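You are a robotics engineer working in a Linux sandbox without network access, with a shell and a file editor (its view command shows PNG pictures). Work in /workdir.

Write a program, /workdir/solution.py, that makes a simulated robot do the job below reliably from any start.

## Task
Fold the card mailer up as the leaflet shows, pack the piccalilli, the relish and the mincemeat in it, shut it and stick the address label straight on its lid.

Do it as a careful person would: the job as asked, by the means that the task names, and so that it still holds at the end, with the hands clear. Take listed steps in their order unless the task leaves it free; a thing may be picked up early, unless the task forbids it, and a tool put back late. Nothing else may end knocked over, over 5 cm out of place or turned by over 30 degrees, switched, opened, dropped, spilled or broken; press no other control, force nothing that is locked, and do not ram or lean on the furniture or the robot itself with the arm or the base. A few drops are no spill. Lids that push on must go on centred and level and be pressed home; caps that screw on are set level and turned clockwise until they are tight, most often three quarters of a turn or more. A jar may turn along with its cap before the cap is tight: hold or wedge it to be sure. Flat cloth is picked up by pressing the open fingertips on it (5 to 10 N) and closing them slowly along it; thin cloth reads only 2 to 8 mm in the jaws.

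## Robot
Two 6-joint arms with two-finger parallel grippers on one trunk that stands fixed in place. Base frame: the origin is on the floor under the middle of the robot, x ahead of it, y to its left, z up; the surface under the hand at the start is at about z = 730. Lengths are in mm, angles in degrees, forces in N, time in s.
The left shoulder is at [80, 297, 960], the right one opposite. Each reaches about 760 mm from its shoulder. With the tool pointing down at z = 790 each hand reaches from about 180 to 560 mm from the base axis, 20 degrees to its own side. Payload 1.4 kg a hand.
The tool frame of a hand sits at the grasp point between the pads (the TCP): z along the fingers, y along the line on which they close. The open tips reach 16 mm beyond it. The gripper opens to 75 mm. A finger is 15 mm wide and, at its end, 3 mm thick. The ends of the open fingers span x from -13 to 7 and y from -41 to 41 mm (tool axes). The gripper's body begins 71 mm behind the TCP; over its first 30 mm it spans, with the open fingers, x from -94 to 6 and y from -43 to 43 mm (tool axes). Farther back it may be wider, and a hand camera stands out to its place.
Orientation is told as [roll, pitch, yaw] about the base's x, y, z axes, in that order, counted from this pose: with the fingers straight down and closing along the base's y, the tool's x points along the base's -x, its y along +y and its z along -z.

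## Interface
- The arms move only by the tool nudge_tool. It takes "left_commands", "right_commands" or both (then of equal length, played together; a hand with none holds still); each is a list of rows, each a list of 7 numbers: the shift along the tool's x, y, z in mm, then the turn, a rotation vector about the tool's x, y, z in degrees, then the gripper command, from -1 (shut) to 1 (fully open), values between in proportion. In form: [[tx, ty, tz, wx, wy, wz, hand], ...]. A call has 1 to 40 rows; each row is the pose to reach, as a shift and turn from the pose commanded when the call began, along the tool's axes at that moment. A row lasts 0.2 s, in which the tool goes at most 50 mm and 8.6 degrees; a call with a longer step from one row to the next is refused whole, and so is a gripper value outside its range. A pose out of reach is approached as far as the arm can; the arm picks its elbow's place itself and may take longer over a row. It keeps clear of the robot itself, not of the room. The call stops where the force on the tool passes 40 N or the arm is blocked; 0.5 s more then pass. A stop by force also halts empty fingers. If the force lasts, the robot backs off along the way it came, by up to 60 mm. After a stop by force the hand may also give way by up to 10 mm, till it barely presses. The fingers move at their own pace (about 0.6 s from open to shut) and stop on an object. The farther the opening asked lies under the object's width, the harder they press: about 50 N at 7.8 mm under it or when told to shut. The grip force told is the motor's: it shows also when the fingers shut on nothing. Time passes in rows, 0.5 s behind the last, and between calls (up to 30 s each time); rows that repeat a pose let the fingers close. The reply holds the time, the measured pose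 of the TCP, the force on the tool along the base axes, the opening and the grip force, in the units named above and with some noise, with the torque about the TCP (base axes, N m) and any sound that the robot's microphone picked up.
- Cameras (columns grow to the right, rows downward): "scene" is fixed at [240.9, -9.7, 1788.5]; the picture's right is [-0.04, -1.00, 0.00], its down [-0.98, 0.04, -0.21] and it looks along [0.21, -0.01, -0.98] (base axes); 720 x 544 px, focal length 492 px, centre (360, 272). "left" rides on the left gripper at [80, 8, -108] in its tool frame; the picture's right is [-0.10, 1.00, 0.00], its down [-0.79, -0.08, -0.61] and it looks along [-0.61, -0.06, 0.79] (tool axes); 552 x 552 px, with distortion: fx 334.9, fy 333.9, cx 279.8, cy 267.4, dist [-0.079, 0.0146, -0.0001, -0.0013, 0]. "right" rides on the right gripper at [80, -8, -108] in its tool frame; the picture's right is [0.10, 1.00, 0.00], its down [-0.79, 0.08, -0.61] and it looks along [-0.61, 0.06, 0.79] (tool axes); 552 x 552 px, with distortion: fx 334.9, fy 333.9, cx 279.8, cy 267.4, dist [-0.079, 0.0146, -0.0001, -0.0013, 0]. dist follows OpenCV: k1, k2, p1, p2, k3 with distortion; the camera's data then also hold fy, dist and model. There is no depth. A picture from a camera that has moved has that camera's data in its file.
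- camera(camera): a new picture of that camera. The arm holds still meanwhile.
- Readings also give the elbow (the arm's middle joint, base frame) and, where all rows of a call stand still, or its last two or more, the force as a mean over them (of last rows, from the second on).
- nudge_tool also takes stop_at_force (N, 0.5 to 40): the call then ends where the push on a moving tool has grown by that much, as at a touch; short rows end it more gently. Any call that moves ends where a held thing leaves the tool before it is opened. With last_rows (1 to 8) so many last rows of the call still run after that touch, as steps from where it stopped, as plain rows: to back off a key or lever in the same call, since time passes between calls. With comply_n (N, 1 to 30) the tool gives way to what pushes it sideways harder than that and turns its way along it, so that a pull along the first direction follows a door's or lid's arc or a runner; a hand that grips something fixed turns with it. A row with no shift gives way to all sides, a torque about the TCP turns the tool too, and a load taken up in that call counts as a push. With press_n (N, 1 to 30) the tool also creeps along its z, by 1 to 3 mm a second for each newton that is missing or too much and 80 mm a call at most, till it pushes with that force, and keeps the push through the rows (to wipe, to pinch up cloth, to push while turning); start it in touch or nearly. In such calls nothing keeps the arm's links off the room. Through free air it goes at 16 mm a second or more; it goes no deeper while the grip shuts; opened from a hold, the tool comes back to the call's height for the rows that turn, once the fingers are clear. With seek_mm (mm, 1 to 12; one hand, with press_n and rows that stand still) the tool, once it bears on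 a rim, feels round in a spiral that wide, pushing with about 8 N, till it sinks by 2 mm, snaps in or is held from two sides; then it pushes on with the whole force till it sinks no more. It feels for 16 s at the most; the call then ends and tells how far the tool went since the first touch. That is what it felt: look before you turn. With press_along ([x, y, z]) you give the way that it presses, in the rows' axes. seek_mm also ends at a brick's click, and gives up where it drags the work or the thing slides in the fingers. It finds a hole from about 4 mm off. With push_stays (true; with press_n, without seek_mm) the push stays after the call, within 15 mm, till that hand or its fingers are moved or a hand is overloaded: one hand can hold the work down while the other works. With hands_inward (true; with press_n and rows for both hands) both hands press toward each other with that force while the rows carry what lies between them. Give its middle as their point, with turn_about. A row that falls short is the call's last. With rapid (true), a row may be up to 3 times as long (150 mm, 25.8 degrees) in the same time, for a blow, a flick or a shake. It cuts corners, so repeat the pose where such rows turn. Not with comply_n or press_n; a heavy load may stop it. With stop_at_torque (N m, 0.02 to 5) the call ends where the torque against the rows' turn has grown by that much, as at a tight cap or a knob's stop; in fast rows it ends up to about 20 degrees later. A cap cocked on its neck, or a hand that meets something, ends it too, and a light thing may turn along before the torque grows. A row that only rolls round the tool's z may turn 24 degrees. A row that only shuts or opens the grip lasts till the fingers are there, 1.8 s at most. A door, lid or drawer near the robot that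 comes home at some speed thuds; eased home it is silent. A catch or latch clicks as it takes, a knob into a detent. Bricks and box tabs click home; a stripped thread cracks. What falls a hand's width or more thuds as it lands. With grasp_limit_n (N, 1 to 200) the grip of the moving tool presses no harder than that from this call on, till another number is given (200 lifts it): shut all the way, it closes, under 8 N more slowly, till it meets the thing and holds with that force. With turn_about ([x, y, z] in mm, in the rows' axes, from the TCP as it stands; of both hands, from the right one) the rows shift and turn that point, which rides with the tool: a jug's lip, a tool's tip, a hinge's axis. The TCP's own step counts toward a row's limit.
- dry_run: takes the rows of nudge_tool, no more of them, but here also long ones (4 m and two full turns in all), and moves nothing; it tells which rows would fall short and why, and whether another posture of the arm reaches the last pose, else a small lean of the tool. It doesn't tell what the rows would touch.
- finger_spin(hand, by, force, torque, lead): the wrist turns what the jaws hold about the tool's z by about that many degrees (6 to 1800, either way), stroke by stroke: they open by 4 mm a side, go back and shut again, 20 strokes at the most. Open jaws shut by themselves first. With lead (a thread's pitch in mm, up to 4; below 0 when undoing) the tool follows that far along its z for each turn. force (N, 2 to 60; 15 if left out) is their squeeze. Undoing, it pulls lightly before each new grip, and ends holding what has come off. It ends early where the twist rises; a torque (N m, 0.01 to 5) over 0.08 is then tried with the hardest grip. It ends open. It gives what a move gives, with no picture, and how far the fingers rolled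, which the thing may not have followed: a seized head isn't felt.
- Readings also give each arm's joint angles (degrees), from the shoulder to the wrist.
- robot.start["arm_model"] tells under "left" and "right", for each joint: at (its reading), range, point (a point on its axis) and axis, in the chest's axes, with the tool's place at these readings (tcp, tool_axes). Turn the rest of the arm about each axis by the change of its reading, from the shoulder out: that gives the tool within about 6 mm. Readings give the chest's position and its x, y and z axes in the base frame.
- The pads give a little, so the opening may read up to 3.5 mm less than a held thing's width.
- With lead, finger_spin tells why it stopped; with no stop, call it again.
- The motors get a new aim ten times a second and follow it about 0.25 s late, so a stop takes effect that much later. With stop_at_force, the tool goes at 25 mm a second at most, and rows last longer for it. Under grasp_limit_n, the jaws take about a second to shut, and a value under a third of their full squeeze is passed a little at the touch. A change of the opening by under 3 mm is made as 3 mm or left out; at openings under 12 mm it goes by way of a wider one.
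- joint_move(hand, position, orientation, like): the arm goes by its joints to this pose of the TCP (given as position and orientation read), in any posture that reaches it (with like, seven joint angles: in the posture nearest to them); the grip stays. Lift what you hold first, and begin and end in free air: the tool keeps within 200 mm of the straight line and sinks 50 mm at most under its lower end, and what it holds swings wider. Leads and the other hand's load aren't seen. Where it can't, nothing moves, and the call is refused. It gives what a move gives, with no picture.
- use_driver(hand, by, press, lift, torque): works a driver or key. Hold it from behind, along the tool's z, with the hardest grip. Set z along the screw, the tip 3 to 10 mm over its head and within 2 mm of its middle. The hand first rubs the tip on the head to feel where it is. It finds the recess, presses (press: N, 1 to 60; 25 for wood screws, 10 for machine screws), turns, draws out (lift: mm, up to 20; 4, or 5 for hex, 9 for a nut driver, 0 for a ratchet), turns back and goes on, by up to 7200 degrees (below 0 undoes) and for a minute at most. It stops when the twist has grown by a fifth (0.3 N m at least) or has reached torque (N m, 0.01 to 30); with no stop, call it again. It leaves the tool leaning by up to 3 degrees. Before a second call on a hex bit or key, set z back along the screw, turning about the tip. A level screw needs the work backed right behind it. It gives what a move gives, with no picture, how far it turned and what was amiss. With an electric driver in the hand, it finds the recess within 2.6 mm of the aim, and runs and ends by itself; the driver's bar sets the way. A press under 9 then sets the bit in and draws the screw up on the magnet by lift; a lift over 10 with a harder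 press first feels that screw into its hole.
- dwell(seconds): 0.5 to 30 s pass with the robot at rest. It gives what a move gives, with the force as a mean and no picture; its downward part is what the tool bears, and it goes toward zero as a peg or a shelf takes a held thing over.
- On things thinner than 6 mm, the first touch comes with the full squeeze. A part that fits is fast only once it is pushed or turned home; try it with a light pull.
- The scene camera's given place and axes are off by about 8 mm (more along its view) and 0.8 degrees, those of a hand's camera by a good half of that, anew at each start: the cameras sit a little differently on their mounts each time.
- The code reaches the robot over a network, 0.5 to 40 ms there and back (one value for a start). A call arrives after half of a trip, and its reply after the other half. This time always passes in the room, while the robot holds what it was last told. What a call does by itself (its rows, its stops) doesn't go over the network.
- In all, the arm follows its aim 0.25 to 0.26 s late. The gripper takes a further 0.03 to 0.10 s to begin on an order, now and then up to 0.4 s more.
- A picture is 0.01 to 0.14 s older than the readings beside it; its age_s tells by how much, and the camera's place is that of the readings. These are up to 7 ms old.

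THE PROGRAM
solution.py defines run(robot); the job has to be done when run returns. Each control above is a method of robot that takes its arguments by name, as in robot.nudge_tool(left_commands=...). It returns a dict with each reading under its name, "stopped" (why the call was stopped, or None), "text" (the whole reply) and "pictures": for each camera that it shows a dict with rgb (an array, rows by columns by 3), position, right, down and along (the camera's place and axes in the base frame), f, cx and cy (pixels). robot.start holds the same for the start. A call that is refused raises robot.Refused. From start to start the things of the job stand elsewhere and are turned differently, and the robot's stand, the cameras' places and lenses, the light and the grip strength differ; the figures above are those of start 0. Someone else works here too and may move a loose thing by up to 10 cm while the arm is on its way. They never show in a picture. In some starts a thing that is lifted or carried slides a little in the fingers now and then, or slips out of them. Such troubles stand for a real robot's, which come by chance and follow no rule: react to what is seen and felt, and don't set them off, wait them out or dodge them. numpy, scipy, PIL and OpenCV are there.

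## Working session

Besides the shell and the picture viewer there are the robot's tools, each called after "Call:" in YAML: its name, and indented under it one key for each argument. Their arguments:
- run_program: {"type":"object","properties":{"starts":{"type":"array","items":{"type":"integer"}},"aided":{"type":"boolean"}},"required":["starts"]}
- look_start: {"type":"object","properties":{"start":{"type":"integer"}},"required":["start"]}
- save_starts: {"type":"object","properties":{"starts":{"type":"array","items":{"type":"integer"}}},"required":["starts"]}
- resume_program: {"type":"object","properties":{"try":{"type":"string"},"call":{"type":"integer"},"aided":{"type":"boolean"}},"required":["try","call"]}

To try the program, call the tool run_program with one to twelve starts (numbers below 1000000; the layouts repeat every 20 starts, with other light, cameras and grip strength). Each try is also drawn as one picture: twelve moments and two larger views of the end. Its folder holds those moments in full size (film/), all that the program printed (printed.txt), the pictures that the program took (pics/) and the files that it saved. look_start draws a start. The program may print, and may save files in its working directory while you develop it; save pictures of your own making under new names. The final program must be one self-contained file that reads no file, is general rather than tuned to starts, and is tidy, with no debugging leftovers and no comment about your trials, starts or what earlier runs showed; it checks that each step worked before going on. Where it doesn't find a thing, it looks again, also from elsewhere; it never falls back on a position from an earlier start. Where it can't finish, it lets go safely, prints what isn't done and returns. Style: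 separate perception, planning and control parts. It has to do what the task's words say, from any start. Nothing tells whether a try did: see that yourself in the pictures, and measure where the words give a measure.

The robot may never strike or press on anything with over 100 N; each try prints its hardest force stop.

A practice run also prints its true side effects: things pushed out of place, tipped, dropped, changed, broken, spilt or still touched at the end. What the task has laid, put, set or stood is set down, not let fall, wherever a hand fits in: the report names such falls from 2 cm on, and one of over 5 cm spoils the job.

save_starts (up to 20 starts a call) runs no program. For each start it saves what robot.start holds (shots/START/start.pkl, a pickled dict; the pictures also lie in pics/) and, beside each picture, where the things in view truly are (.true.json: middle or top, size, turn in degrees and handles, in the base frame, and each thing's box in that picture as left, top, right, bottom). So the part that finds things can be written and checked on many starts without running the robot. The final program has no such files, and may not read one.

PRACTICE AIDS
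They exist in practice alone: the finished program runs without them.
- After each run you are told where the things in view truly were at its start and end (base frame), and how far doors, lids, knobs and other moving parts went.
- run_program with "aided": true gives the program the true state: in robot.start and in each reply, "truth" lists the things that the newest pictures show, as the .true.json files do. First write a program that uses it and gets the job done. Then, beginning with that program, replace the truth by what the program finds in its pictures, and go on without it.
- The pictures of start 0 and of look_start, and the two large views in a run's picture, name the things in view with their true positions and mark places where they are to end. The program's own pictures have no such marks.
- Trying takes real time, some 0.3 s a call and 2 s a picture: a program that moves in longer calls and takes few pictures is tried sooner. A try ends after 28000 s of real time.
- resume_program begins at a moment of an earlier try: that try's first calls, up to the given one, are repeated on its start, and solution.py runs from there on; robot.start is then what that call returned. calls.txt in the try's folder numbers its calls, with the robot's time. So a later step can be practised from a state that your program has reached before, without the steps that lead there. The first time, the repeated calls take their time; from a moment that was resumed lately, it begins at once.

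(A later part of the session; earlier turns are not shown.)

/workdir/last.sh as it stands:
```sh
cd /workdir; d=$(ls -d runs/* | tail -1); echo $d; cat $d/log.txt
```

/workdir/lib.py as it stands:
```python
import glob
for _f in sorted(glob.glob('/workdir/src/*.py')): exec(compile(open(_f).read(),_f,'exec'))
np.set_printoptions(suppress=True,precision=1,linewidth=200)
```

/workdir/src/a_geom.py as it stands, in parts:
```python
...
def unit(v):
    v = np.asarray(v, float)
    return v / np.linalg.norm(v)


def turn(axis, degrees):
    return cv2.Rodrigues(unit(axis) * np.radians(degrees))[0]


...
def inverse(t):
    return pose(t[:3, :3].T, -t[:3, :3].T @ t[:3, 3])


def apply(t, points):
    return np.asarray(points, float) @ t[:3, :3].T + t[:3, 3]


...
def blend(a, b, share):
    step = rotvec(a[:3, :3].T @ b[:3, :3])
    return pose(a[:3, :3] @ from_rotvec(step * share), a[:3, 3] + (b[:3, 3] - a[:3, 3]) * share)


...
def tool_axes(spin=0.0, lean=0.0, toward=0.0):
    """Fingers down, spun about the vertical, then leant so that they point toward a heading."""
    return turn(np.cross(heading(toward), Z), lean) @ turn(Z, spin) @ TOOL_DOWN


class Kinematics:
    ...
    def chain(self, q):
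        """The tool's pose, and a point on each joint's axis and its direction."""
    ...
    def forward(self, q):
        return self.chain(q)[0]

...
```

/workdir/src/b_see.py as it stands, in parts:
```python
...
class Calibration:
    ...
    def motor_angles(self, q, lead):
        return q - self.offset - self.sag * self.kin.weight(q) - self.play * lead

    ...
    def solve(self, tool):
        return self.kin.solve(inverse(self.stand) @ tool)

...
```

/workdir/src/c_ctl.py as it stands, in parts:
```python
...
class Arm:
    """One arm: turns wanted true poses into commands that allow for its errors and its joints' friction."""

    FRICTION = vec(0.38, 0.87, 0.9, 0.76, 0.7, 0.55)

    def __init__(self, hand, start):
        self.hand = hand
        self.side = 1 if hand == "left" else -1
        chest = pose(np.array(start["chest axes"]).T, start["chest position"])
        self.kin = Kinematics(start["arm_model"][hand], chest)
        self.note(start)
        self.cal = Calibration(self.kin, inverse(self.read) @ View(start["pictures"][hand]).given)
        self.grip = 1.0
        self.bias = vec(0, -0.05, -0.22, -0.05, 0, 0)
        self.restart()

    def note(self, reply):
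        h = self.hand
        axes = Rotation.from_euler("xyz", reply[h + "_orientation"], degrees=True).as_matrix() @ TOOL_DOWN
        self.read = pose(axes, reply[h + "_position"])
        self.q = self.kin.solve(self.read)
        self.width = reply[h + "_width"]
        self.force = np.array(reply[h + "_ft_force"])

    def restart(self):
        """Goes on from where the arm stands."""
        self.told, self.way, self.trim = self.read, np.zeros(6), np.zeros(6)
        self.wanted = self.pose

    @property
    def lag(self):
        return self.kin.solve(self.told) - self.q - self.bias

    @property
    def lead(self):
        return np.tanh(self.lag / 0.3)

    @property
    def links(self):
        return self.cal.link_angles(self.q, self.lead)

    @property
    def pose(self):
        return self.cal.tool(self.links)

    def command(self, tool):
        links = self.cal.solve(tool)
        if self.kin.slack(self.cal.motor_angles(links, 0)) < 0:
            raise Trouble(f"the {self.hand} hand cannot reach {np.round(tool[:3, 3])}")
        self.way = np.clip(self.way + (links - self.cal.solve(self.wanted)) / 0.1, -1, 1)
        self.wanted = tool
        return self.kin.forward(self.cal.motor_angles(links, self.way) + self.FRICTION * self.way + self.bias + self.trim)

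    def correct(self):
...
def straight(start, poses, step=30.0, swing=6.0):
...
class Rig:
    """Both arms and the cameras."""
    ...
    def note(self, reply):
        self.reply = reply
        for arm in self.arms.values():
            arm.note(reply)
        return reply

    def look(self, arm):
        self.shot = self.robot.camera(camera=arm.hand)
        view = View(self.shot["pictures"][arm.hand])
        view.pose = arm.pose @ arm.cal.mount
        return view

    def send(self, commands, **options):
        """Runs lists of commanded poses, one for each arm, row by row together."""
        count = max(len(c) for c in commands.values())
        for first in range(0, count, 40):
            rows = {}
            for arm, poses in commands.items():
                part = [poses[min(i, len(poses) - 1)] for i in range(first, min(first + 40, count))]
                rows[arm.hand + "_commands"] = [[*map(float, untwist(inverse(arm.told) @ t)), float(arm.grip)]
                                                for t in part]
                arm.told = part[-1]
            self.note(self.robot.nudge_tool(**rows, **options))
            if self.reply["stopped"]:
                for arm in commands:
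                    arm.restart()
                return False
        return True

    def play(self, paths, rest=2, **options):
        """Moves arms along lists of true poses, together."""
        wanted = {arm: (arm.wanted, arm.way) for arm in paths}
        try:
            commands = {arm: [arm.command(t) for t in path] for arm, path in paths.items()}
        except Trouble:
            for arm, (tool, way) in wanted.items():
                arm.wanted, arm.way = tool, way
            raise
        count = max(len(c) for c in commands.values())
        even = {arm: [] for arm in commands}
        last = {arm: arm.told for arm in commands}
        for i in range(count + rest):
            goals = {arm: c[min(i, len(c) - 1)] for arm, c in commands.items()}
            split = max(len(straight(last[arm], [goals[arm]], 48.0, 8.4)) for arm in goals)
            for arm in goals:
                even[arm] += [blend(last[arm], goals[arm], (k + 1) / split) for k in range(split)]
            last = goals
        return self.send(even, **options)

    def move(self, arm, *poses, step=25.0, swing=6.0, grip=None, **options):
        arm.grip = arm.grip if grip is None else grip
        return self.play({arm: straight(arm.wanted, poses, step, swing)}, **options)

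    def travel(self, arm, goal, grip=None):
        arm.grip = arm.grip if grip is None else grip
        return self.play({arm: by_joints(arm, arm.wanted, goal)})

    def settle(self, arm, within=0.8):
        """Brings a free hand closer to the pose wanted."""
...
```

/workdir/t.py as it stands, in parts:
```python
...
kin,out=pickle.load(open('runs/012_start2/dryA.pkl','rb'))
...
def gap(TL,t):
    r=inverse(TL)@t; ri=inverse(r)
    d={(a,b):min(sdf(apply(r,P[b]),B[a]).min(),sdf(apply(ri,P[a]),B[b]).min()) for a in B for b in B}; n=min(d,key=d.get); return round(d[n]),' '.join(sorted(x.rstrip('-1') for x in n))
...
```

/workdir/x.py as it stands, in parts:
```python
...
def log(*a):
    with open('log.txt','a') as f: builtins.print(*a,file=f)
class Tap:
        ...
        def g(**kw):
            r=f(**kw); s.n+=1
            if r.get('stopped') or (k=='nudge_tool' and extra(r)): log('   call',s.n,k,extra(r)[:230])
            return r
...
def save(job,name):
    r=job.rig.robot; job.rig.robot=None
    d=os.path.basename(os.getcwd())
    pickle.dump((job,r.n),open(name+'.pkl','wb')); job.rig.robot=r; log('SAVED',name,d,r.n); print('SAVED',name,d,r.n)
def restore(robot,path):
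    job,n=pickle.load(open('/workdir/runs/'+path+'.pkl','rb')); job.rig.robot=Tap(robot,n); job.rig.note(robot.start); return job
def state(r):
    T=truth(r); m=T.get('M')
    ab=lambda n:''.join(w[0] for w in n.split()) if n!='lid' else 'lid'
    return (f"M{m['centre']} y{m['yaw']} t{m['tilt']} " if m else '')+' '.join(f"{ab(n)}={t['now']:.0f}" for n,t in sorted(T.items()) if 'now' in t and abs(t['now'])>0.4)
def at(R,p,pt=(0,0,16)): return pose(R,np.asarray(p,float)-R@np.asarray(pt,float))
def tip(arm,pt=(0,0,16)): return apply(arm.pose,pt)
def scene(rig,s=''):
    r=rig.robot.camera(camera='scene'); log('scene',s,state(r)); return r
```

```bash
cd /workdir && cat >> t.py <<'E'
print('---')
rows=[]
def frame(kin,T):
    q=kin.solve(T); _,P,A=kin.chain(q); wc=apply(T,kin.centre); u=unit(P[3]-wc); a=A[4]*np.sign(A[4]@np.r_[(wc-kin.base)[:2],0]+A[4][2]*100)
    return pose(np.array([a,np.cross(u,a),u]).T,wc),P
for TL,path,text in out:
    m=re.search(r'row (\d+): ([^;]*);',text)
    if not m or m.group(1)=='1': continue
    k=int(m.group(1))-1; t=blend(path[k-1],path[k],.5); g=gap(TL,t)
    if g[0]>7:
        FL,PL_=frame(kl,TL); FR,PR=frame(kr,t)
        print(g,m.group(2)[-9:],'R wc in L wrist',apply(inverse(FL),FR[:3,3]).round(),'L wc in R wrist',apply(inverse(FR),FL[:3,3]).round(),round(np.linalg.norm(FL[:3,3]-FR[:3,3])),'tool',apply(inverse(TL),FR[:3,3]).round(),apply(inverse(t),FL[:3,3]).round())
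E
python t.py | sed -n '/---/,$p' | head -50
```

```text
---
(10, 'body body') other arm R wc in L wrist [  56. -131.  -32.] L wc in R wrist [111.  95.  -7.] 146 tool [-119. -102.  -93.] [-181.   50. -171.]
(8, 'body body') other arm R wc in L wrist [  87. -117.  -34.] L wc in R wrist [ 81. 123. -22.] 149 tool [-147.  -82.  -96.] [-181.  -59. -175.]
(19, 'body motor') other arm R wc in L wrist [  82. -108.  -49.] L wc in R wrist [ 97. 107.   8.] 144 tool [-145.   73.  -93.] [-114. -117. -214.]
(24, 'body motor') other arm R wc in L wrist [ 96. -96. -55.] L wc in R wrist [ 73. 123. -30.] 146 tool [-133.   88.  -91.] [ -63.  141. -200.]
(8, 'body body') other arm R wc in L wrist [ 110. -112.   -7.] L wc in R wrist [ 97. 115. -47.] 157 tool [-161.  100. -133.] [-138.  125. -150.]
(24, 'body motor') other arm R wc in L wrist [  93. -101.  -54.] L wc in R wrist [ 74. 121. -40.] 148 tool [-138.   85.  -90.] [ -95.  138. -180.]
(10, 'body motor') other arm R wc in L wrist [ 86. -92. -63.] L wc in R wrist [ 78. 117.  10.] 141 tool [-126.   80.  -84.] [-170.   39. -216.]
(13, 'body motor') other arm R wc in L wrist [100. -71. -45.] L wc in R wrist [ 54. 119. -12.] 131 tool [-111.   95. -106.] [   9.  114. -201.]
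(9, 'body body') other arm R wc in L wrist [100. -60. -50.] L wc in R wrist [ 41. 119. -16.] 127 tool [ -99.   95. -104.] [-168.   13. -187.]
(10, 'body body') other arm R wc in L wrist [101. -62. -51.] L wc in R wrist [ 18. 127.  -3.] 129 tool [ -46. -112. -102.] [   4.  118. -185.]
(11, 'body body') other arm R wc in L wrist [  58. -116.  -38.] L wc in R wrist [ 84. 101. -29.] 135 tool [  22.  -98. -101.] [-156.   71. -192.]
(8, 'body body') other arm R wc in L wrist [135. -52. -69.] L wc in R wrist [-40. 144.  55.] 160 tool [-182.  -42.  -97.] [   6.  150. -147.]
(25, 'body body') other arm R wc in L wrist [  51. -127.    2.] L wc in R wrist [103.  91.  -3.] 137 tool [-104. -124. -167.] [  47.  103. -163.]
(42, 'body body') other arm R wc in L wrist [ -30. -133.   -7.] L wc in R wrist [136. -17.  11.] 137 tool [ -23. -135. -158.] [   4. -128. -175.]
(14, 'body body') other arm R wc in L wrist [  89. -101.  -24.] L wc in R wrist [ 61. 122.  -9.] 137 tool [-139.  -95. -142.] [ -29.  135. -179.]
(24, 'body body') other arm R wc in L wrist [  20. -130.    2.] L wc in R wrist [119.  51. -21.] 132 tool [ -73. -128. -168.] [ -87. -123. -149.]
(12, 'body body') other arm R wc in L wrist [  65. -130.    4.] L wc in R wrist [ 96. 109. -11.] 145 tool [-118. -125. -169.] [-170.  -71. -149.]
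(15, 'body body') other arm R wc in L wrist [  64. -121.   25.] L wc in R wrist [ 80. 103. -49.] 139 tool [-116. -117. -191.] [-160.   35.  -98.]
(11, 'body body') other arm R wc in L wrist [  81. -126.  -22.] L wc in R wrist [ 83. 125.  17.] 151 tool [-133. -120. -144.] [-177.  -71. -170.]
(35, 'body body') other arm R wc in L wrist [  64. -127.    4.] L wc in R wrist [ 89. 106. -32.] 142 tool [-117. -122. -170.] [ -86.  136. -164.]
(14, 'body body') other arm R wc in L wrist [ 105. -121.    7.] L wc in R wrist [ 48. 149. -36.] 161 tool [-157. -114. -173.] [-27. 131. -75.]
(29, 'body body') other arm R wc in L wrist [  85. -107.   19.] L wc in R wrist [ 53. 120. -42.] 138 tool [-136. -101. -185.] [ -12.  134. -163.]
(41, 'body body') other arm R wc in L wrist [  58. -127.   13.] L wc in R wrist [99. 99. -6.] 141 tool [-111. -123. -179.] [   6.  131. -153.]
(8, 'body body') other arm R wc in L wrist [116. -59. -22.] L wc in R wrist [  4. 130.  21.] 132 tool [-164.  -50. -143.] [ -49.  132. -162.]
(28, 'body body') other arm R wc in L wrist [  59. -128.   -9.] L wc in R wrist [ 98. 101.   8.] 141 tool [-112. -124. -156.] [-185.   -4. -176.]
(32, 'body body') other arm R wc in L wrist [113. -50. -20.] L wc in R wrist [  4. 124.  18.] 126 tool [-161.  -42. -146.] [ -96.  110. -198.]
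(18, 'body body') other arm R wc in L wrist [125. -50.   5.] L wc in R wrist [ -8. 134.  -7.] 134 tool [-172.  -41. -171.] [ -79.  127. -138.]
(13, 'body body') other arm R wc in L wrist [  -9. -128.  -19.] L wc in R wrist [129.  12.   9.] 130 tool [ -44. -128. -146.] [-153.  -70. -175.]
(22, 'body body') other arm R wc in L wrist [124. -30.  24.] L wc in R wrist [-27. 125. -21.] 129 tool [-169.  -21. -190.] [ -35.  126. -138.]
(14, 'body body') other arm R wc in L wrist [  32. -132.   28.] L wc in R wrist [115.  67. -38.] 139 tool [ -85. -130. -194.] [-163.  -61. -130.]
(15, 'body body') other arm R wc in L wrist [  21. -127.  -29.] L wc in R wrist [121.  52.   4.] 132 tool [ -73. -125. -137.] [-100. -119. -171.]
(15, 'body body') other arm R wc in L wrist [  74. -118.  -34.] L wc in R wrist [ 85. 114. -19.] 144 tool [-126. -113. -131.] [   6.  132. -191.]
(38, 'body body') other arm R wc in L wrist [  39. -130.   10.] L wc in R wrist [112.  76. -15.] 136 tool [ -92. -127. -176.] [   6.  126. -158.]
(8, 'body body') other arm R wc in L wrist [  85. -113.   13.] L wc in R wrist [ 61. 123. -34.] 142 tool [-137. -107. -178.] [  56.   98. -142.]
(12, 'body body') other arm R wc in L wrist [130. -30.  12.] L wc in R wrist [-27. 131. -12.] 134 tool [-176.  -21. -178.] [  67.   71. -144.]
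```

```bash
cd /workdir && python - <<'E'
import re
s=open('src/c_ctl.py').read()
s=s.replace('''            if self.reply["stopped"]:''','''            if self.reply["stopped"] or "out of reach" in self.reply["text"]:''')
open('src/c_ctl.py','w').write(s)
E
cat > solution.py <<'E'
import sys; sys.path.insert(0,'/workdir')
from x import *
def run(robot):
    job=restore(robot,'006_start2/survey'); rig=job.rig; R_=job.right; L_=job.left
    B=job.box; Bi=inverse(B); PT=(7,0,16)
    scene(rig)
    def rep(a,s=''): log(s,a.hand[0],'tip',apply(Bi,tip(a,PT)),'want',apply(Bi@a.wanted,PT),'F',a.force,state(rig.reply))
    def go(a,R,*ps,**k): rig.move(a,*[at(R,apply(B,p),PT) for p in ps],**k); rep(a)
    RL=tool_axes(-50,35,-70)
    rig.travel(L_,at(RL,apply(B,(25,50,70)),PT),grip=-1)
    go(L_,RL,(25,50,6)); rig.settle(L_); go(L_,RL,(25,50,-8),step=3)
    R=turn(Y,-5)@tool_axes(90,25,90)
    rig.travel(R_,at(R,apply(B,(-114,-45,70)),PT),grip=-1)
    go(R_,R,(-114,-45,4)); rig.settle(R_); rep(R_)
    go(R_,R,(-114,-45,-3),step=2)
    go(R_,R,(-101,-45,-3),step=3); rig.look(R_); log(state(rig.shot))
    def arc(a,r): return (-51.5-r*np.cos(np.radians(a))-3,-45,-1.5+r*np.sin(np.radians(a)))
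    for a in (10,25,45): go(R_,R,arc(a,45),step=3)
    rig.look(R_); log(state(rig.shot))
    go(R_,R,arc(60,42),arc(75,40),arc(90,40),step=4)
    scene(rig)
    go(R_,R,arc(70,42),arc(45,55),arc(30,70),step=4)
    rig.note(rig.robot.dwell(seconds=5)); log(state(rig.reply))
    save(job,'a')
E
```

```text
(no output)
```

Call:
resume_program:
  try: "006_start2"
  call: 62
  aided: true

```text
start 2: the program ran to its end; ended at 202 s after 23 calls; force stops 0; side effects: parcel is still touched; picture: runs/013_start2/film.png
truly, at the start (base frame, mm): card mailer middle [347.0, -30.0, 740.0], turned -90.0 degrees; piccalilli middle [340.0, 287.0, 758.0], turned 177.0 degrees; card mailer inside top [351.0, -30.0, 742.0], turned -90.0 degrees; relish middle [282.0, 208.0, 758.0], turned -91.0 degrees; mincemeat middle [600.0, 274.0, 758.0], turned -96.0 degrees; address label middle [461.0, -365.0, 814.0], turned -90.0 degrees; card mailer left inner wall middle [348.0, 147.0, 740.0], turned to -0.0 degrees (shut 90.0, open 0.0); card mailer right outer wall middle [346.0, -147.0, 740.0], turned to 0.0 degrees (shut 90.0, open 0.0); card mailer right front ear middle [270.0, -139.0, 740.0], turned to -0.0 degrees (shut 90.0, open 0.0); card mailer front wall middle [269.0, -29.0, 740.0], turned to 0.0 degrees (shut 90.0, open 0.0); card mailer right wall top middle [346.0, -177.0, 740.0], turned to -0.0 degrees (shut 90.0, open 0.0); card mailer left wall top middle [348.0, 118.0, 740.0], turned to -0.0 degrees (shut 90.0, open 0.0); card mailer right inner wall middle [346.0, -206.0, 740.0], turned to -0.0 degrees (shut 90.0, open 0.0); card mailer right back ear middle [423.0, -140.0, 740.0], turned to 0.0 degrees (shut 90.0, open 0.0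); card mailer left outer wall middle [347.0, 88.0, 740.0], turned to 0.0 degrees (shut 90.0, open 0.0); card mailer back wall middle [425.0, -30.0, 740.0], turned to -0.0 degrees (shut 90.0, open 0.0)
truly, at the end (base frame, mm): card mailer middle [347.0, -30.0, 740.0], turned -90.0 degrees; piccalilli middle [340.0, 287.0, 758.0], turned 177.0 degrees; card mailer inside top [351.0, -30.0, 742.0], turned -90.0 degrees; relish middle [282.0, 208.0, 758.0], turned -91.0 degrees; mincemeat middle [600.0, 274.0, 758.0], turned -96.0 degrees; address label middle [461.0, -365.0, 814.0], turned -90.0 degrees; card mailer left outer wall middle [348.0, 87.0, 740.0], turned to 0.0 degrees (shut 90.0, open 0.0); parcel project board middle [414.0, -30.0, 734.0], turned -90.0 degrees; card mailer left back ear middle [424.0, 79.0, 740.0], turned to 0.0 degrees (shut 90.0, open 0.0); card mailer back wall middle [426.0, -30.0, 740.0], turned to 0.0 degrees (shut 90.0, open 0.0); card mailer front wall middle [270.0, -30.0, 741.0], turned to 0.1 degrees (shut 90.0, open 0.0); card mailer right front ear middle [271.0, -140.0, 741.0], turned to 0.0 degrees (shut 90.0, open 0.0); card mailer left wall top middle [348.0, 117.0, 740.0], turned to -0.0 degrees (shut 90.0, open 0.0); card mailer left front ear middle [271.0, 80.0, 741.0], turned to 0.0 degrees (shut 90.0, open 0.0); card mailer left inner wall middle [348.0, 146.0, 740.0], turned to -0.0 degrees (shut 90.0, open 0.0); card mailer left lid wing middle [503.0, 68.0, 740.0], turned to 0.0 degrees (shut 90.0, open 0.0)
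truly, parts that move: card mailer left inner wall turns from 90 (shut) to 0 (open) degrees: -0 at the start, -0 to -0 on the way, -0 at the end; card mailer right outer wall turns from 90 (shut) to 0 (open) degrees: 0 at the start, 0 to 0 on the way, 0 at the end; card mailer right front ear turns from 90 (shut) to 0 (open) degrees: -0 at the start, -0 to -0 on the way, 0 at the end; card mailer front wall turns from 90 (shut) to 0 (open) degrees: 0 at the start, 0 to 0.1 on the way, 0.1 at the end; card mailer right wall top turns from 90 (shut) to 0 (open) degrees: -0 at the start, -0 to -0 on the way, -0 at the end; card mailer left wall top turns from 90 (shut) to 0 (open) degrees: -0 at the start, -0 to -0 on the way, -0 at the end; card mailer right inner wall turns from 90 (shut) to 0 (open) degrees: -0 at the start, -0 to -0 on the way, -0 at the end; card mailer right back ear turns from 90 (shut) to 0 (open) degrees: 0 at the start, 0 to 0 on the way, 0 at the end
SAVED a 013_start2 85
```

```bash
cd /workdir && sh last.sh
```

```text
runs/013_start2
scene  M[347.0, -30.0, 740.0] y-90.0 t0 
 l tip [21.  48.6  4.8] want [25. 50.  6.] F [ 0.  -0.4  2.4] M[347.0, -30.0, 740.0] y-90.0 t0 
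 l tip [24.8 50.7 -1. ] want [25. 50. -8.] F [-1.5  2.6  8.8] M[347.0, -30.0, 740.0] y-90.0 t0 
 r tip [-117.   -47.8    3.4] want [-114.  -45.    4.] F [ 0.8 -0.3  4.1] M[347.0, -30.0, 740.0] y-90.0 t0 
 r tip [-115.6  -48.1    2.1] want [-114.  -45.    4.] F [ 2.2  3.5 -3.7] M[347.0, -30.0, 740.0] y-90.0 t0 
 r tip [-115.4  -48.    -2.8] want [-114.  -45.   -3.] F [-0.7 -0.2  4.3] M[347.0, -30.0, 740.0] y-90.0 t0 
 r tip [-105.9  -43.9   -2.4] want [-101.  -45.   -3.] F [-5.2 -2.3  2.7] M[347.0, -30.0, 740.0] y-90.0 t0 
M[347.0, -30.0, 740.0] y-90.0 t0 
 r tip [-99.4 -42.4   6.9] want [-98.8 -45.    6.3] F [-1.4  0.9 -4.4] M[347.0, -30.0, 740.0] y-90.0 t0 
 r tip [-96.2 -43.   18.2] want [-95.3 -45.   17.5] F [-1.3  0.5 -4.8] M[347.0, -30.0, 740.0] y-90.0 t0 
 r tip [-85.5 -44.5  30.7] want [-86.3 -45.   30.3] F [-1.4  0.8 -4.2] M[347.0, -30.0, 740.0] y-90.0 t0 
M[347.0, -30.0, 740.0] y-90.0 t0 
 r tip [-53.2 -45.4  39.2] want [-54.5 -45.   38.5] F [-5.6 -3.   1.3] M[347.0, -30.0, 740.0] y-90.0 t0 
scene  M[347.0, -30.0, 740.0] y-90.0 t0 
 r tip [-115.9  -46.7   32.8] want [-115.1  -45.    33.5] F [ 3.5  3.5 -2.6] M[347.0, -30.0, 740.0] y-90.0 t0 
M[347.0, -30.0, 740.0] y-90.0 t0 
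SAVED a 013_start2 85
```

```bash
cd /workdir && cat > solution.py <<'E'
import sys; sys.path.insert(0,'/workdir')
from x import *
def run(robot):
    job=restore(robot,'006_start2/survey'); rig=job.rig; R_=job.right; L_=job.left
    B=job.box; Bi=inverse(B); PT=[(7,0,16)]
    scene(rig)
    def rep(a,s=''): log(s,a.hand[0],'tip',apply(Bi,tip(a,PT[0])),'want',apply(Bi@a.wanted,PT[0]),'F',a.force,state(rig.reply))
    def go(a,R,*ps,**k): rig.move(a,*[at(R,apply(B,p),PT[0]) for p in ps],**k); rep(a)
    RL=tool_axes(-50,35,-70)
    rig.travel(L_,at(RL,apply(B,(0,-20,70)),PT[0]),grip=-1)
    go(L_,RL,(0,-20,6)); rig.settle(L_); go(L_,RL,(0,-20,-10),step=3)
    for name,R,pt,g in (('spatula55',tool_axes(0,55,90),(0,-40.7,16),1),('open30',tool_axes(0,30,90),(0,-40.7,16),1),('closed35',tool_axes(0,35,90),(0,-3.2,16),-1),('open8',tool_axes(0,8,90),(0,-40.7,16),1)):
        log('==',name); PT[0]=pt
        rig.travel(R_,at(R,apply(B,(-28,-212,60)),pt),grip=g)
        rig.move(R_,at(R,apply(B,(-28,-212,5)),pt)); rig.settle(R_); rep(R_)
        go(R_,R,(-28,-212,-4),step=2)
        go(R_,R,(-28,-195,-4),step=3)
        go(R_,R,(-28,-180,-4),step=3); rig.look(R_); log(state(rig.shot))
        go(R_,R,(-28,-180,2),step=1.5)
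        go(R_,R,(-28,-180,10),step=2); rig.look(R_); log(state(rig.shot))
        go(R_,R,(-28,-220,10),step=5); 
        go(R_,R,(-28,-220,60))
E
```

```text
(no output)
```

Call:
resume_program:
  try: "006_start2"
  call: 62
  aided: true

```text
start 2: the program ran to its end; ended at 256 s after 63 calls; force stops 0; side effects: parcel is still touched; picture: runs/014_start2/film.png
truly, at the start (base frame, mm): card mailer middle [347.0, -30.0, 740.0], turned -90.0 degrees; piccalilli middle [340.0, 287.0, 758.0], turned 177.0 degrees; card mailer inside top [351.0, -30.0, 742.0], turned -90.0 degrees; relish middle [282.0, 208.0, 758.0], turned -91.0 degrees; mincemeat middle [600.0, 274.0, 758.0], turned -96.0 degrees; address label middle [461.0, -365.0, 814.0], turned -90.0 degrees; card mailer left inner wall middle [348.0, 147.0, 740.0], turned to -0.0 degrees (shut 90.0, open 0.0); card mailer right outer wall middle [346.0, -147.0, 740.0], turned to 0.0 degrees (shut 90.0, open 0.0); card mailer right front ear middle [270.0, -139.0, 740.0], turned to -0.0 degrees (shut 90.0, open 0.0); card mailer front wall middle [269.0, -29.0, 740.0], turned to 0.0 degrees (shut 90.0, open 0.0); card mailer right wall top middle [346.0, -177.0, 740.0], turned to -0.0 degrees (shut 90.0, open 0.0); card mailer left wall top middle [348.0, 118.0, 740.0], turned to -0.0 degrees (shut 90.0, open 0.0); card mailer right inner wall middle [346.0, -206.0, 740.0], turned to -0.0 degrees (shut 90.0, open 0.0); card mailer right back ear middle [423.0, -140.0, 740.0], turned to 0.0 degrees (shut 90.0, open 0.0); card mailer left outer wall middle [347.0, 88.0, 740.0], turned to 0.0 degrees (shut 90.0, open 0.0); card mailer back wall middle [425.0, -30.0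, 740.0], turned to -0.0 degrees (shut 90.0, open 0.0)
truly, at the end (base frame, mm): card mailer middle [352.0, -19.0, 740.0], turned -94.0 degrees; piccalilli middle [340.0, 287.0, 758.0], turned 177.0 degrees; card mailer inside top [356.0, -19.0, 742.0], turned -94.0 degrees; relish middle [282.0, 208.0, 758.0], turned -91.0 degrees; mincemeat middle [600.0, 274.0, 758.0], turned -96.0 degrees; address label middle [461.0, -365.0, 814.0], turned -90.0 degrees; parcel project board middle [414.0, -30.0, 734.0], turned -90.0 degrees; card mailer back wall middle [430.0, -25.0, 740.0], turned to -0.0 degrees (shut 90.0, open 0.0); card mailer front wall middle [275.0, -13.0, 740.0], turned to 0.0 degrees (shut 90.0, open 0.0); card mailer right inner wall middle [338.0, -195.0, 742.0], turned to 1.1 degrees (shut 90.0, open 0.0); card mailer right outer wall middle [343.0, -136.0, 741.0], turned to 0.0 degrees (shut 90.0, open 0.0); card mailer right wall top middle [341.0, -166.0, 741.0], turned to 1.0 degrees (shut 90.0, open 0.0); card mailer right back ear middle [420.0, -134.0, 741.0], turned to 0.0 degrees (shut 90.0, open 0.0); card mailer right front ear middle [267.0, -123.0, 741.0], turned to 0.0 degrees (shut 90.0, open 0.0); card mailer left outer wall middle [361.0, 98.0, 740.0], turned to 0.0 degrees (shut 90.0, open 0.0); card mailer lid middle [506.0, -31.0, 740.0], turned to -0.0 degrees (shut 90.0, open 0.0)
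truly, parts that move: card mailer left inner wall turns from 90 (shut) to 0 (open) degrees: -0 at the start, -0 to -0 on the way, -0 at the end; card mailer right outer wall turns from 90 (shut) to 0 (open) degrees: 0 at the start, 0 to 5.1 on the way, 0 at the end; card mailer right front ear turns from 90 (shut) to 0 (open) degrees: -0 at the start, -0 to -0 on the way, 0 at the end; card mailer front wall turns from 90 (shut) to 0 (open) degrees: 0 at the start, 0 to 0 on the way, 0 at the end; card mailer right wall top turns from 90 (shut) to 0 (open) degrees: -0 at the start, -0 to 2.6 on the way, 1 at the end; card mailer left wall top turns from 90 (shut) to 0 (open) degrees: -0 at the start, -0 to -0 on the way, -0 at the end; card mailer right inner wall turns from 90 (shut) to 0 (open) degrees: -0 at the start, -0 to 2.1 on the way, 1.1 at the end; card mailer right back ear turns from 90 (shut) to 0 (open) degrees: 0 at the start, 0 to 0 on the way, 0 at the end
```

```bash
cd /workdir && sh last.sh
```

```text
runs/014_start2
scene  M[347.0, -30.0, 740.0] y-90.0 t0 
 l tip [ -6.2 -23.2   4.6] want [  0. -20.   6.] F [-0.4 -1.2  2.2] M[347.0, -30.0, 740.0] y-90.0 t0 
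 l tip [  0.3 -18.1  -1.1] want [  0. -20. -10.] F [-1.5  2.9  9. ] M[347.0, -30.0, 740.0] y-90.0 t0 
== spatula55
 r tip [ -25.4 -212.2    3.8] want [ -28. -212.    5.] F [ 0.  -0.1 -3.4] M[347.0, -30.0, 740.0] y-90.0 t0 
 r tip [ -23.2 -212.7   -1.8] want [ -28. -212.   -4.] F [-4.6  0.8  3.1] M[347.0, -30.0, 740.0] y-90.0 t0 
 r tip [ -25.5 -201.5   -3. ] want [ -28. -195.   -4.] F [ 2.8 -8.7  0.1] M[347.0, -29.0, 740.0] y-90.0 t0 
 r tip [ -26.7 -191.7   -3.1] want [ -28. -180.   -4.] F [ 2.8 -9.   0.8] M[351.0, -21.0, 740.0] y-94.0 t0 
M[351.0, -21.0, 740.0] y-94.0 t0 
 r tip [ -32.1 -189.5   -2.8] want [ -28. -180.    2.] F [ 3.8 -7.4 -3.8] M[352.0, -19.0, 740.0] y-94.0 t0 
 r tip [ -33.2 -179.4    7.6] want [ -28. -180.   10.] F [ 3.  -3.2 -3.5] M[352.0, -19.0, 740.0] y-94.0 t0 
M[352.0, -19.0, 740.0] y-94.0 t0 
 r tip [ -23.7 -220.8   11.4] want [ -28. -220.   10.] F [-4.8  3.8  2.4] M[352.0, -19.0, 740.0] y-94.0 t0 
 r tip [ -23.2 -221.8   60.8] want [ -28. -220.   60.] F [-0.3  0.3 -3.3] M[352.0, -19.0, 740.0] y-94.0 t0 
== open30
 r tip [ -27.5 -212.8    5. ] want [ -28. -212.    5.] F [-4.2 -0.5  1.3] M[352.0, -19.0, 740.0] y-94.0 t0 
 r tip [ -30.7 -212.7   -2.7] want [ -28. -212.   -4.] F [ 0.9 -1.4  5. ] M[352.0, -19.0, 740.0] y-94.0 t0 
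 r tip [ -29.9 -209.7   -3.1] want [ -28. -195.   -4.] F [ 4.8 -5.3  1.3] M[352.0, -19.0, 740.0] y-94.0 t0 
 r tip [ -27.9 -191.    -2.9] want [ -28. -180.   -4.] F [ 2.9 -4.6  0.9] M[352.0, -19.0, 740.0] y-94.0 t0 
M[352.0, -19.0, 740.0] y-94.0 t0 
 r tip [ -28.8 -191.3   -1. ] want [ -28. -180.    2.] F [-1.  -3.8 -2.8] M[352.0, -19.0, 740.0] y-94.0 t0 row=1
 r tip [ -28.  -186.6    6.9] want [ -28. -180.   10.] F [-0.4 -1.  -4.3] M[352.0, -19.0, 740.0] y-94.0 t0 riw=1 row=1 rwt=1
M[352.0, -19.0, 740.0] y-94.0 t0 riw=1 row=1 rwt=1
 r tip [ -27.1 -224.1    9. ] want [ -28. -220.   10.] F [-4.2  2.8  1. ] M[352.0, -19.0, 740.0] y-94.0 t0 riw=1 row=1 rwt=1
 r tip [ -27.5 -224.5   59.9] want [ -28. -220.   60.] F [ 0.2  1.  -3. ] M[352.0, -19.0, 740.0] y-94.0 t0 riw=1 row=1 rwt=1
== closed35
 r tip [ -28.5 -212.4    5. ] want [ -28. -212.    5.] F [-0.1  0.  -3.4] M[352.0, -19.0, 740.0] y-94.0 t0 riw=1 row=1 rwt=1
 r tip [ -23.7 -213.    -2.1] want [ -28. -212.   -4.] F [-2.6  0.8  2.6] M[352.0, -19.0, 740.0] y-94.0 t0 riw=1 row=1 rwt=1
 r tip [ -29.2 -197.3   -3.9] want [ -28. -195.   -4.] F [ 3.1 -3.1 -1.3] M[352.0, -19.0, 740.0] y-94.0 t0 riw=1 row=1 rwt=1
 r tip [ -28.  -191.4   -3.8] want [ -28. -180.   -4.] F [ 3.3 -8.5  1.5] M[352.0, -19.0, 740.0] y-94.0 t0 riw=1 row=1 rwt=1
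M[352.0, -19.0, 740.0] y-94.0 t0 riw=1 row=1 rwt=1
 r tip [ -28.1 -191.4   -2.8] want [ -28. -180.    2.] F [ 3.1 -6.2 -4.1] M[352.0, -19.0, 740.0] y-94.0 t0 riw=1 row=1 rwt=1
 r tip [ -29.1 -191.     3.9] want [ -28. -180.   10.] F [ 0.8 -5.4 -4.7] M[352.0, -19.0, 740.0] y-94.0 t0 riw=2 row=4 rwt=2
M[352.0, -19.0, 740.0] y-94.0 t0 riw=2 row=4 rwt=2
 r tip [ -24.1 -224.1   10.7] want [ -28. -220.   10.] F [-4.4  2.1  1.9] M[352.0, -19.0, 740.0] y-94.0 t0 riw=1 rwt=1
 r tip [ -26.8 -223.7   57.5] want [ -28. -220.   60.] F [-0.6  2.  -2.7] M[352.0, -19.0, 740.0] y-94.0 t0 riw=1 rwt=1
== open8
 r tip [ -27.5 -212.3    4.5] want [ -28. -212.    5.] F [-0.3 -1.3 -4.1] M[352.0, -19.0, 740.0] y-94.0 t0 riw=1 rwt=1
 r tip [ -28.3 -211.3   -2.6] want [ -28. -212.   -4.] F [0.2 0.2 3.9] M[352.0, -19.0, 740.0] y-94.0 t0 riw=1 rwt=1
 r tip [ -24.5 -197.5   -2.3] want [ -28. -195.   -4.] F [-5.1 -3.3  2.1] M[352.0, -19.0, 740.0] y-94.0 t0 riw=1 rwt=1
 r tip [ -27.7 -191.4   -1.6] want [ -28. -180.   -4.] F [-4.6 -5.5  2.2] M[352.0, -19.0, 740.0] y-94.0 t0 riw=1 rwt=1
M[352.0, -19.0, 740.0] y-94.0 t0 riw=1 rwt=1
 r tip [ -28.  -191.8    1.4] want [ -28. -180.    2.] F [-0.2 -3.6 -4.6] M[352.0, -19.0, 740.0] y-94.0 t0 riw=1 row=2 rwt=1
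 r tip [ -27.9 -191.3    9.7] want [ -28. -180.   10.] F [ 0.  -2.2 -5.1] M[352.0, -19.0, 740.0] y-94.0 t0 riw=2 row=5 rwt=3
M[352.0, -19.0, 740.0] y-94.0 t0 riw=2 row=5 rwt=3
 r tip [ -30.3 -222.7    9.2] want [ -28. -220.   10.] F [ 4.2  2.7 -2.2] M[352.0, -19.0, 740.0] y-94.0 t0 riw=1 rwt=1
 r tip [ -26.5 -222.1   60.1] want [ -28. -220.   60.] F [-0.8  1.1 -3.7] M[352.0, -19.0, 740.0] y-94.0 t0 riw=1 rwt=1
```

```bash
cd /workdir && cat > solution.py <<'E'
import sys; sys.path.insert(0,'/workdir')
from x import *
def run(robot):
    job=restore(robot,'006_start2/survey'); rig=job.rig; R_=job.right; L_=job.left
    B=job.box; Bi=inverse(B); PT=(7,0,16)
    def rep(a,s=''): log(s,a.hand[0],'tip',apply(Bi,tip(a,PT)),'want',apply(Bi@a.wanted,PT),'F',a.force,state(rig.reply))
    def go(a,R,*ps,**k): rig.move(a,*[at(R,apply(B,p),PT) for p in ps],**k); rep(a)
    RL=tool_axes(-50,35,-70)
    rig.travel(L_,at(RL,apply(B,(35,40,70)),PT),grip=-1)
    go(L_,RL,(35,40,6)); rig.settle(L_); go(L_,RL,(35,40,-16),step=3)
    R=turn(Y,-5)@tool_axes(90,25,90)
    rig.travel(R_,at(R,apply(B,(-114,-35,70)),PT),grip=-1)
    go(R_,R,(-114,-35,4)); rig.settle(R_); rep(R_)
    go(R_,R,(-114,-35,-4),step=2)
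    go(R_,R,(-92,-35,-4),step=3); rig.look(R_); log(state(rig.shot))
    def arc(a,r): return (-51.5-r*np.cos(np.radians(a))-3,-35,-1.5+r*np.sin(np.radians(a)))
    go(R_,R,(-91,-35,8),step=3)
    go(R_,R,(-89,-35,18),step=3)
    go(R_,R,arc(45,38),step=3)
    rig.look(R_); log(state(rig.shot))
    for top in (60,90,110,130):
        go(R_,R,*[arc(a,38) for a in range(45,top+1,5)],step=4)
        log('top',top)
        go(R_,R,*[arc(a,38) for a in range(top,44,-5)],arc(30,65),step=6)
        rig.note(rig.robot.dwell(seconds=8)); log(state(rig.reply))
    save(job,'a')
E
```

```text
(no output)
```

Call:
resume_program:
  try: "006_start2"
  call: 62
  aided: true

```text
start 2: the program ran to its end; ended at 259 s after 30 calls; force stops 0; side effects: parcel is still touched; picture: runs/015_start2/film.png
truly, at the start (base frame, mm): card mailer middle [347.0, -30.0, 740.0], turned -90.0 degrees; piccalilli middle [340.0, 287.0, 758.0], turned 177.0 degrees; card mailer inside top [351.0, -30.0, 742.0], turned -90.0 degrees; relish middle [282.0, 208.0, 758.0], turned -91.0 degrees; mincemeat middle [600.0, 274.0, 758.0], turned -96.0 degrees; address label middle [461.0, -365.0, 814.0], turned -90.0 degrees; card mailer left inner wall middle [348.0, 147.0, 740.0], turned to -0.0 degrees (shut 90.0, open 0.0); card mailer right outer wall middle [346.0, -147.0, 740.0], turned to 0.0 degrees (shut 90.0, open 0.0); card mailer right front ear middle [270.0, -139.0, 740.0], turned to -0.0 degrees (shut 90.0, open 0.0); card mailer front wall middle [269.0, -29.0, 740.0], turned to 0.0 degrees (shut 90.0, open 0.0); card mailer right wall top middle [346.0, -177.0, 740.0], turned to -0.0 degrees (shut 90.0, open 0.0); card mailer left wall top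 middle [348.0, 118.0, 740.0], turned to -0.0 degrees (shut 90.0, open 0.0); card mailer right inner wall middle [346.0, -206.0, 740.0], turned to -0.0 degrees (shut 90.0, open 0.0); card mailer right back ear middle [423.0, -140.0, 740.0], turned to 0.0 degrees (shut 90.0, open 0.0); card mailer left outer wall middle [347.0, 88.0, 740.0], turned to 0.0 degrees (shut 90.0, open 0.0); card mailer back wall middle [425.0, -30.0, 740.0], turned to -0.0 degrees (shut 90.0, open 0.0)
truly, at the end (base frame, mm): card mailer middle [348.0, -32.0, 740.0], turned -90.0 degrees; piccalilli middle [341.0, 287.0, 758.0], turned 177.0 degrees; card mailer inside top [352.0, -32.0, 742.0], turned -90.0 degrees; relish middle [282.0, 207.0, 758.0], turned -91.0 degrees; mincemeat middle [601.0, 274.0, 758.0], turned -96.0 degrees; address label middle [461.0, -366.0, 814.0], turned -90.0 degrees; parcel project board middle [414.0, -30.0, 734.0], turned -90.0 degrees; card mailer back wall middle [427.0, -32.0, 740.0], turned to 0.0 degrees (shut 90.0, open 0.0); card mailer front wall middle [271.0, -32.0, 741.0], turned to 0.1 degrees (shut 90.0, open 0.0); card mailer left back ear middle [425.0, 77.0, 740.0], turned to 0.0 degrees (shut 90.0, open 0.0); card mailer left outer wall middle [349.0, 86.0, 740.0], turned to 0.0 degrees (shut 90.0, open 0.0); card mailer right front ear middle [271.0, -141.0, 741.0], turned to -0.0 degrees (shut 90.0, open 0.0); card mailer left wall top middle [349.0, 115.0, 741.0], turned to -0.0 degrees (shut 90.0, open 0.0); card mailer lid middle [503.0, -33.0, 740.0], turned to -0.0 degrees (shut 90.0, open 0.0); card mailer left front ear middle [272.0, 78.0, 741.0], turned to -0.0 degrees (shut 90.0, open 0.0); card mailer left lid wing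 middle [504.0, 66.0, 740.0], turned to 0.0 degrees (shut 90.0, open 0.0)
truly, parts that move: card mailer left inner wall turns from 90 (shut) to 0 (open) degrees: -0 at the start, -0 to -0 on the way, -0 at the end; card mailer right outer wall turns from 90 (shut) to 0 (open) degrees: 0 at the start, 0 to 0 on the way, 0 at the end; card mailer right front ear turns from 90 (shut) to 0 (open) degrees: -0 at the start, -0 to -0 on the way, -0 at the end; card mailer front wall turns from 90 (shut) to 0 (open) degrees: 0 at the start, 0 to 0.1 on the way, 0.1 at the end; card mailer right wall top turns from 90 (shut) to 0 (open) degrees: -0 at the start, -0 to -0 on the way, -0 at the end; card mailer left wall top turns from 90 (shut) to 0 (open) degrees: -0 at the start, -0 to -0 on the way, -0 at the end; card mailer right inner wall turns from 90 (shut) to 0 (open) degrees: -0 at the start, -0 to -0 on the way, -0 at the end; card mailer right back ear turns from 90 (shut) to 0 (open) degrees: 0 at the start, 0 to 0 on the way, 0 at the end
SAVED a 015_start2 92
```

```bash
cd /workdir && sh last.sh
```

```text
runs/015_start2
 l tip [30.8 38.   5.1] want [35. 40.  6.] F [ 0.2 -0.8  2.3] M[347.0, -30.0, 740.0] y-90.0 t0 
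 l tip [33.1 38.6 -1.5] want [ 35.  40. -16.] F [-2.4  5.5 13.5] M[347.0, -30.0, 740.0] y-90.0 t0 
 r tip [-117.5  -39.1    3.2] want [-114.  -35.    4.] F [-0.1 -0.6  4.1] M[347.0, -30.0, 740.0] y-90.0 t0 
 r tip [-117.   -37.6    1.7] want [-114.  -35.    4.] F [ 2.9  3.3 -4.4] M[347.0, -30.0, 740.0] y-90.0 t0 
 r tip [-117.2  -36.5   -2.9] want [-114.  -35.   -4.] F [ 1.6 -2.4  7.7] M[347.0, -30.0, 740.0] y-90.0 t0 
 r tip [-116.   -38.1   -3.7] want [-92. -35.  -4.] F [-8.7 -5.   8.7] M[347.0, -30.0, 740.0] y-90.0 t0 
M[347.0, -30.0, 740.0] y-90.0 t0 
 r tip [-95.3 -32.9   7.5] want [-91. -35.   8.] F [-1.5  0.9 -4.1] M[348.0, -30.0, 740.0] y-90.0 t0 
 r tip [-92.6 -31.6  17.8] want [-89. -35.  18.] F [-1.  -0.7 -4.3] M[348.0, -30.0, 740.0] y-90.0 t0 
 r tip [-83.9 -33.   24.6] want [-81.4 -35.   25.4] F [-1.3 -0.1 -4.4] M[348.0, -30.0, 740.0] y-90.0 t0 
M[348.0, -30.0, 740.0] y-90.0 t0 
 r tip [-74.1 -34.4  30.9] want [-73.5 -35.   31.4] F [-1.1  1.3 -3.5] M[348.0, -30.0, 740.0] y-90.0 t0 
top 60
 r tip [-112.   -36.8   30.8] want [-110.8  -35.    31. ] F [ 4.6  4.1 -3.1] M[348.0, -31.0, 740.0] y-90.0 t0 
M[348.0, -31.0, 740.0] y-90.0 t0 
 r tip [-53.8 -34.8  37.6] want [-54.5 -35.   36.5] F [-5.6 -2.8  0.8] M[348.0, -31.0, 740.0] y-90.0 t0 
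top 90
 r tip [-111.8  -36.4   28.6] want [-110.8  -35.    31. ] F [ 4.7  3.4 -1.8] M[348.0, -31.0, 740.0] y-90.0 t0 
M[348.0, -31.0, 740.0] y-90.0 t0 
 r tip [-40.5 -34.1  36. ] want [-41.5 -35.   34.2] F [-4.5 -2.7  1.1] M[348.0, -31.0, 740.0] y-90.0 t0 
top 110
 r tip [-112.3  -36.7   30. ] want [-110.8  -35.    31. ] F [ 4.5  3.1 -2.2] M[348.0, -31.0, 740.0] y-90.0 t0 
M[348.0, -32.0, 740.0] y-90.0 t0 
 r tip [-29.1 -35.   28.6] want [-30.1 -35.   27.6] F [-4.8 -2.3  0.7] M[348.0, -32.0, 740.0] y-90.0 t0 
top 130
 r tip [-112.5  -37.1   30. ] want [-110.8  -35.    31. ] F [ 4.9  3.  -2.3] M[348.0, -32.0, 740.0] y-90.0 t0 
M[348.0, -32.0, 740.0] y-90.0 t0 
SAVED a 015_start2 92
```

```bash
cd /workdir && python - <<'E'
s=open('src/c_ctl.py').read()
s=s.replace('''    FRICTION = vec(0.38, 0.87, 0.9, 0.76, 0.7, 0.55)
''','''    FRICTION = vec(0.38, 0.87, 0.9, 0.76, 0.7, 0.55)
    STIFFNESS = vec(45, 45, 45, 6.5, 6.5, 6.5)
''')
s=s.replace('''        self.grip = 1.0
''','''        self.grip = 1.0
        self.tip = vec(0, 0, 16)
''')
s=s.replace('''        self.wanted = self.pose

''','''        self.wanted, self.push = self.pose, np.zeros(3)

''',1)
s=s.replace('''    def command(self, tool):
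        links''','''    @property
    def at(self):
        return apply(self.pose, self.tip)

    def strain(self, links, push):
        """How far each joint's aim has to lead for the fingertip to push with this force."""
        tool, points, axes = self.kin.chain(links)
        torque = np.sum(axes * np.cross(apply(tool, self.tip) - points, push), 1) / 1000
        return np.degrees(torque / self.STIFFNESS)

    def command(self, tool, push):
        links''')
s=s.replace('''        self.wanted = tool
        return self.kin.forward(self.cal.motor_angles(links, self.way) + self.FRICTION * self.way + self.bias + self.trim)
''','''        self.wanted, self.push = tool, push
        lag = self.FRICTION * self.way + self.strain(links, push)
        return self.kin.forward(self.cal.motor_angles(links, np.tanh(lag / 0.3)) + lag + self.bias + self.trim)
''')
s=s.replace('''    def play(self, paths, rest=2, **options):
        """Moves arms along lists of true poses, together."""
        wanted = {arm: (arm.wanted, arm.way) for arm in paths}
        try:
            commands = {arm: [arm.command(t) for t in path] for arm, path in paths.items()}
        except Trouble:
            for arm, (tool, way) in wanted.items():
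                arm.wanted, arm.way = tool, way
            raise
''','''    def play(self, paths, pushes=None, rest=2, **options):
        """Moves arms along lists of true poses, together; pushes lists the force to exert at each."""
        before = {arm: (arm.wanted, arm.way, arm.push) for arm in paths}
        pushes = {**{arm: np.zeros((len(path), 3)) for arm, path in paths.items()}, **(pushes or {})}
        try:
            commands = {arm: [arm.command(*aim) for aim in zip(path, pushes[arm])] for arm, path in paths.items()}
        except Trouble:
            for arm, state in before.items():
                arm.wanted, arm.way, arm.push = state
            raise
''')
s=s.replace('''    def move(self, arm, *poses, step=25.0, swing=6.0, grip=None, **options):
        arm.grip = arm.grip if grip is None else grip
        return self.play({arm: straight(arm.wanted, poses, step, swing)}, **options)
''','''    def move(self, arm, *poses, step=25.0, swing=6.0, grip=None, push=(0, 0, 0), **options):
        arm.grip = arm.grip if grip is None else grip
        path = straight(arm.wanted, poses, step, swing)
        path += path[-1:] * (int(np.linalg.norm(arm.push - push) / 2) + 1 - len(path))
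        return self.play({arm: path}, {arm: np.linspace(arm.push, push, len(path) + 1)[1:]}, **options)
''')
open('src/c_ctl.py','w').write(s)
s=open('x.py').read()
s=s.replace('''job.rig.note(robot.start); return job''','''job.rig.note(robot.start)
    for a in job.rig.arms.values():
        for k,v in dict(tip=vec(0,0,16),push=np.zeros(3)).items():
            if not hasattr(a,k): setattr(a,k,v)
    return job''')
s+='''
SAMPLES=[]
_send=Rig.send
def send(self,commands,**o):
    r=_send(self,commands,**o)
    if r:
        for a in commands: SAMPLES.append((a.hand,a.q,a.kin.solve(a.told),a.force,np.array(self.reply[a.hand+'_moment'])))
        pickle.dump(SAMPLES,open('samples.pkl','wb'))
    return r
Rig.send=send
'''
open('x.py','w').write(s)
E
cat > solution.py <<'E'
import sys; sys.path.insert(0,'/workdir')
from x import *
def run(robot):
    job=restore(robot,'006_start2/survey'); rig=job.rig; R_=job.right; L_=job.left
    B=job.box; Bi=inverse(B)
    def rep(a,s=''): log(s,a.hand[0],'tip',apply(Bi,a.at),'want',apply(Bi@a.wanted,a.tip),'F',a.force,state(rig.reply))
    def go(a,R,*ps,**k): rig.move(a,*[at(R,apply(B,p),a.tip) for p in ps],**k); rep(a)
    RL=tool_axes(-50,35,-70); L_.tip=vec(7,0,16)
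    rig.travel(L_,at(RL,apply(B,(35,40,70)),L_.tip),grip=-1)
    go(L_,RL,(35,40,6)); rig.settle(L_); go(L_,RL,(35,40,0),step=2); go(L_,RL,(35,40,-1),push=(0,0,-12))
    R=turn(Y,-5)@tool_axes(90,25,90); R_.tip=vec(7,-3.2,16); log(R@R_.tip-R@vec(7,0,16))
    rig.travel(R_,at(R,apply(B,(-111,-35,70)),R_.tip),grip=-1)
    go(R_,R,(-111,-35,6)); rig.settle(R_); R_.trim*=0; rep(R_)
    go(R_,R,(-109,-35,-2.5),step=2)
    go(R_,R,(-104,-35,-2.5),step=2)
    for z in (-2.5,-1.5,-0.5,1,3,8): go(R_,R,(-104,-35,z),step=1,push=(3,0,0))
    rig.look(R_); log(state(rig.shot))
    def arc(a,r=52.5): return (-51.5-r*np.cos(np.radians(a)),-35,-2.5+r*np.sin(np.radians(a)))
    def rad(a,f): return f*vec(np.cos(np.radians(a)),0,-np.sin(np.radians(a)))
    for a in (20,30,45): go(R_,R,arc(a),step=3,push=rad(a,2.5))
    go(R_,R,arc(55,47),step=3,push=(1,0,-1))
    for top in (60,90,110,130):
        go(R_,R,*[arc(a,42) for a in range(55,top+1,5)],step=4)
        log('top',top)
        go(R_,R,*[arc(a,42) for a in range(top,44,-5)],arc(30,65),step=6)
        rig.note(rig.robot.dwell(seconds=8)); log(state(rig.reply))
    save(job,'a')
E
```

```text
(no output)
```

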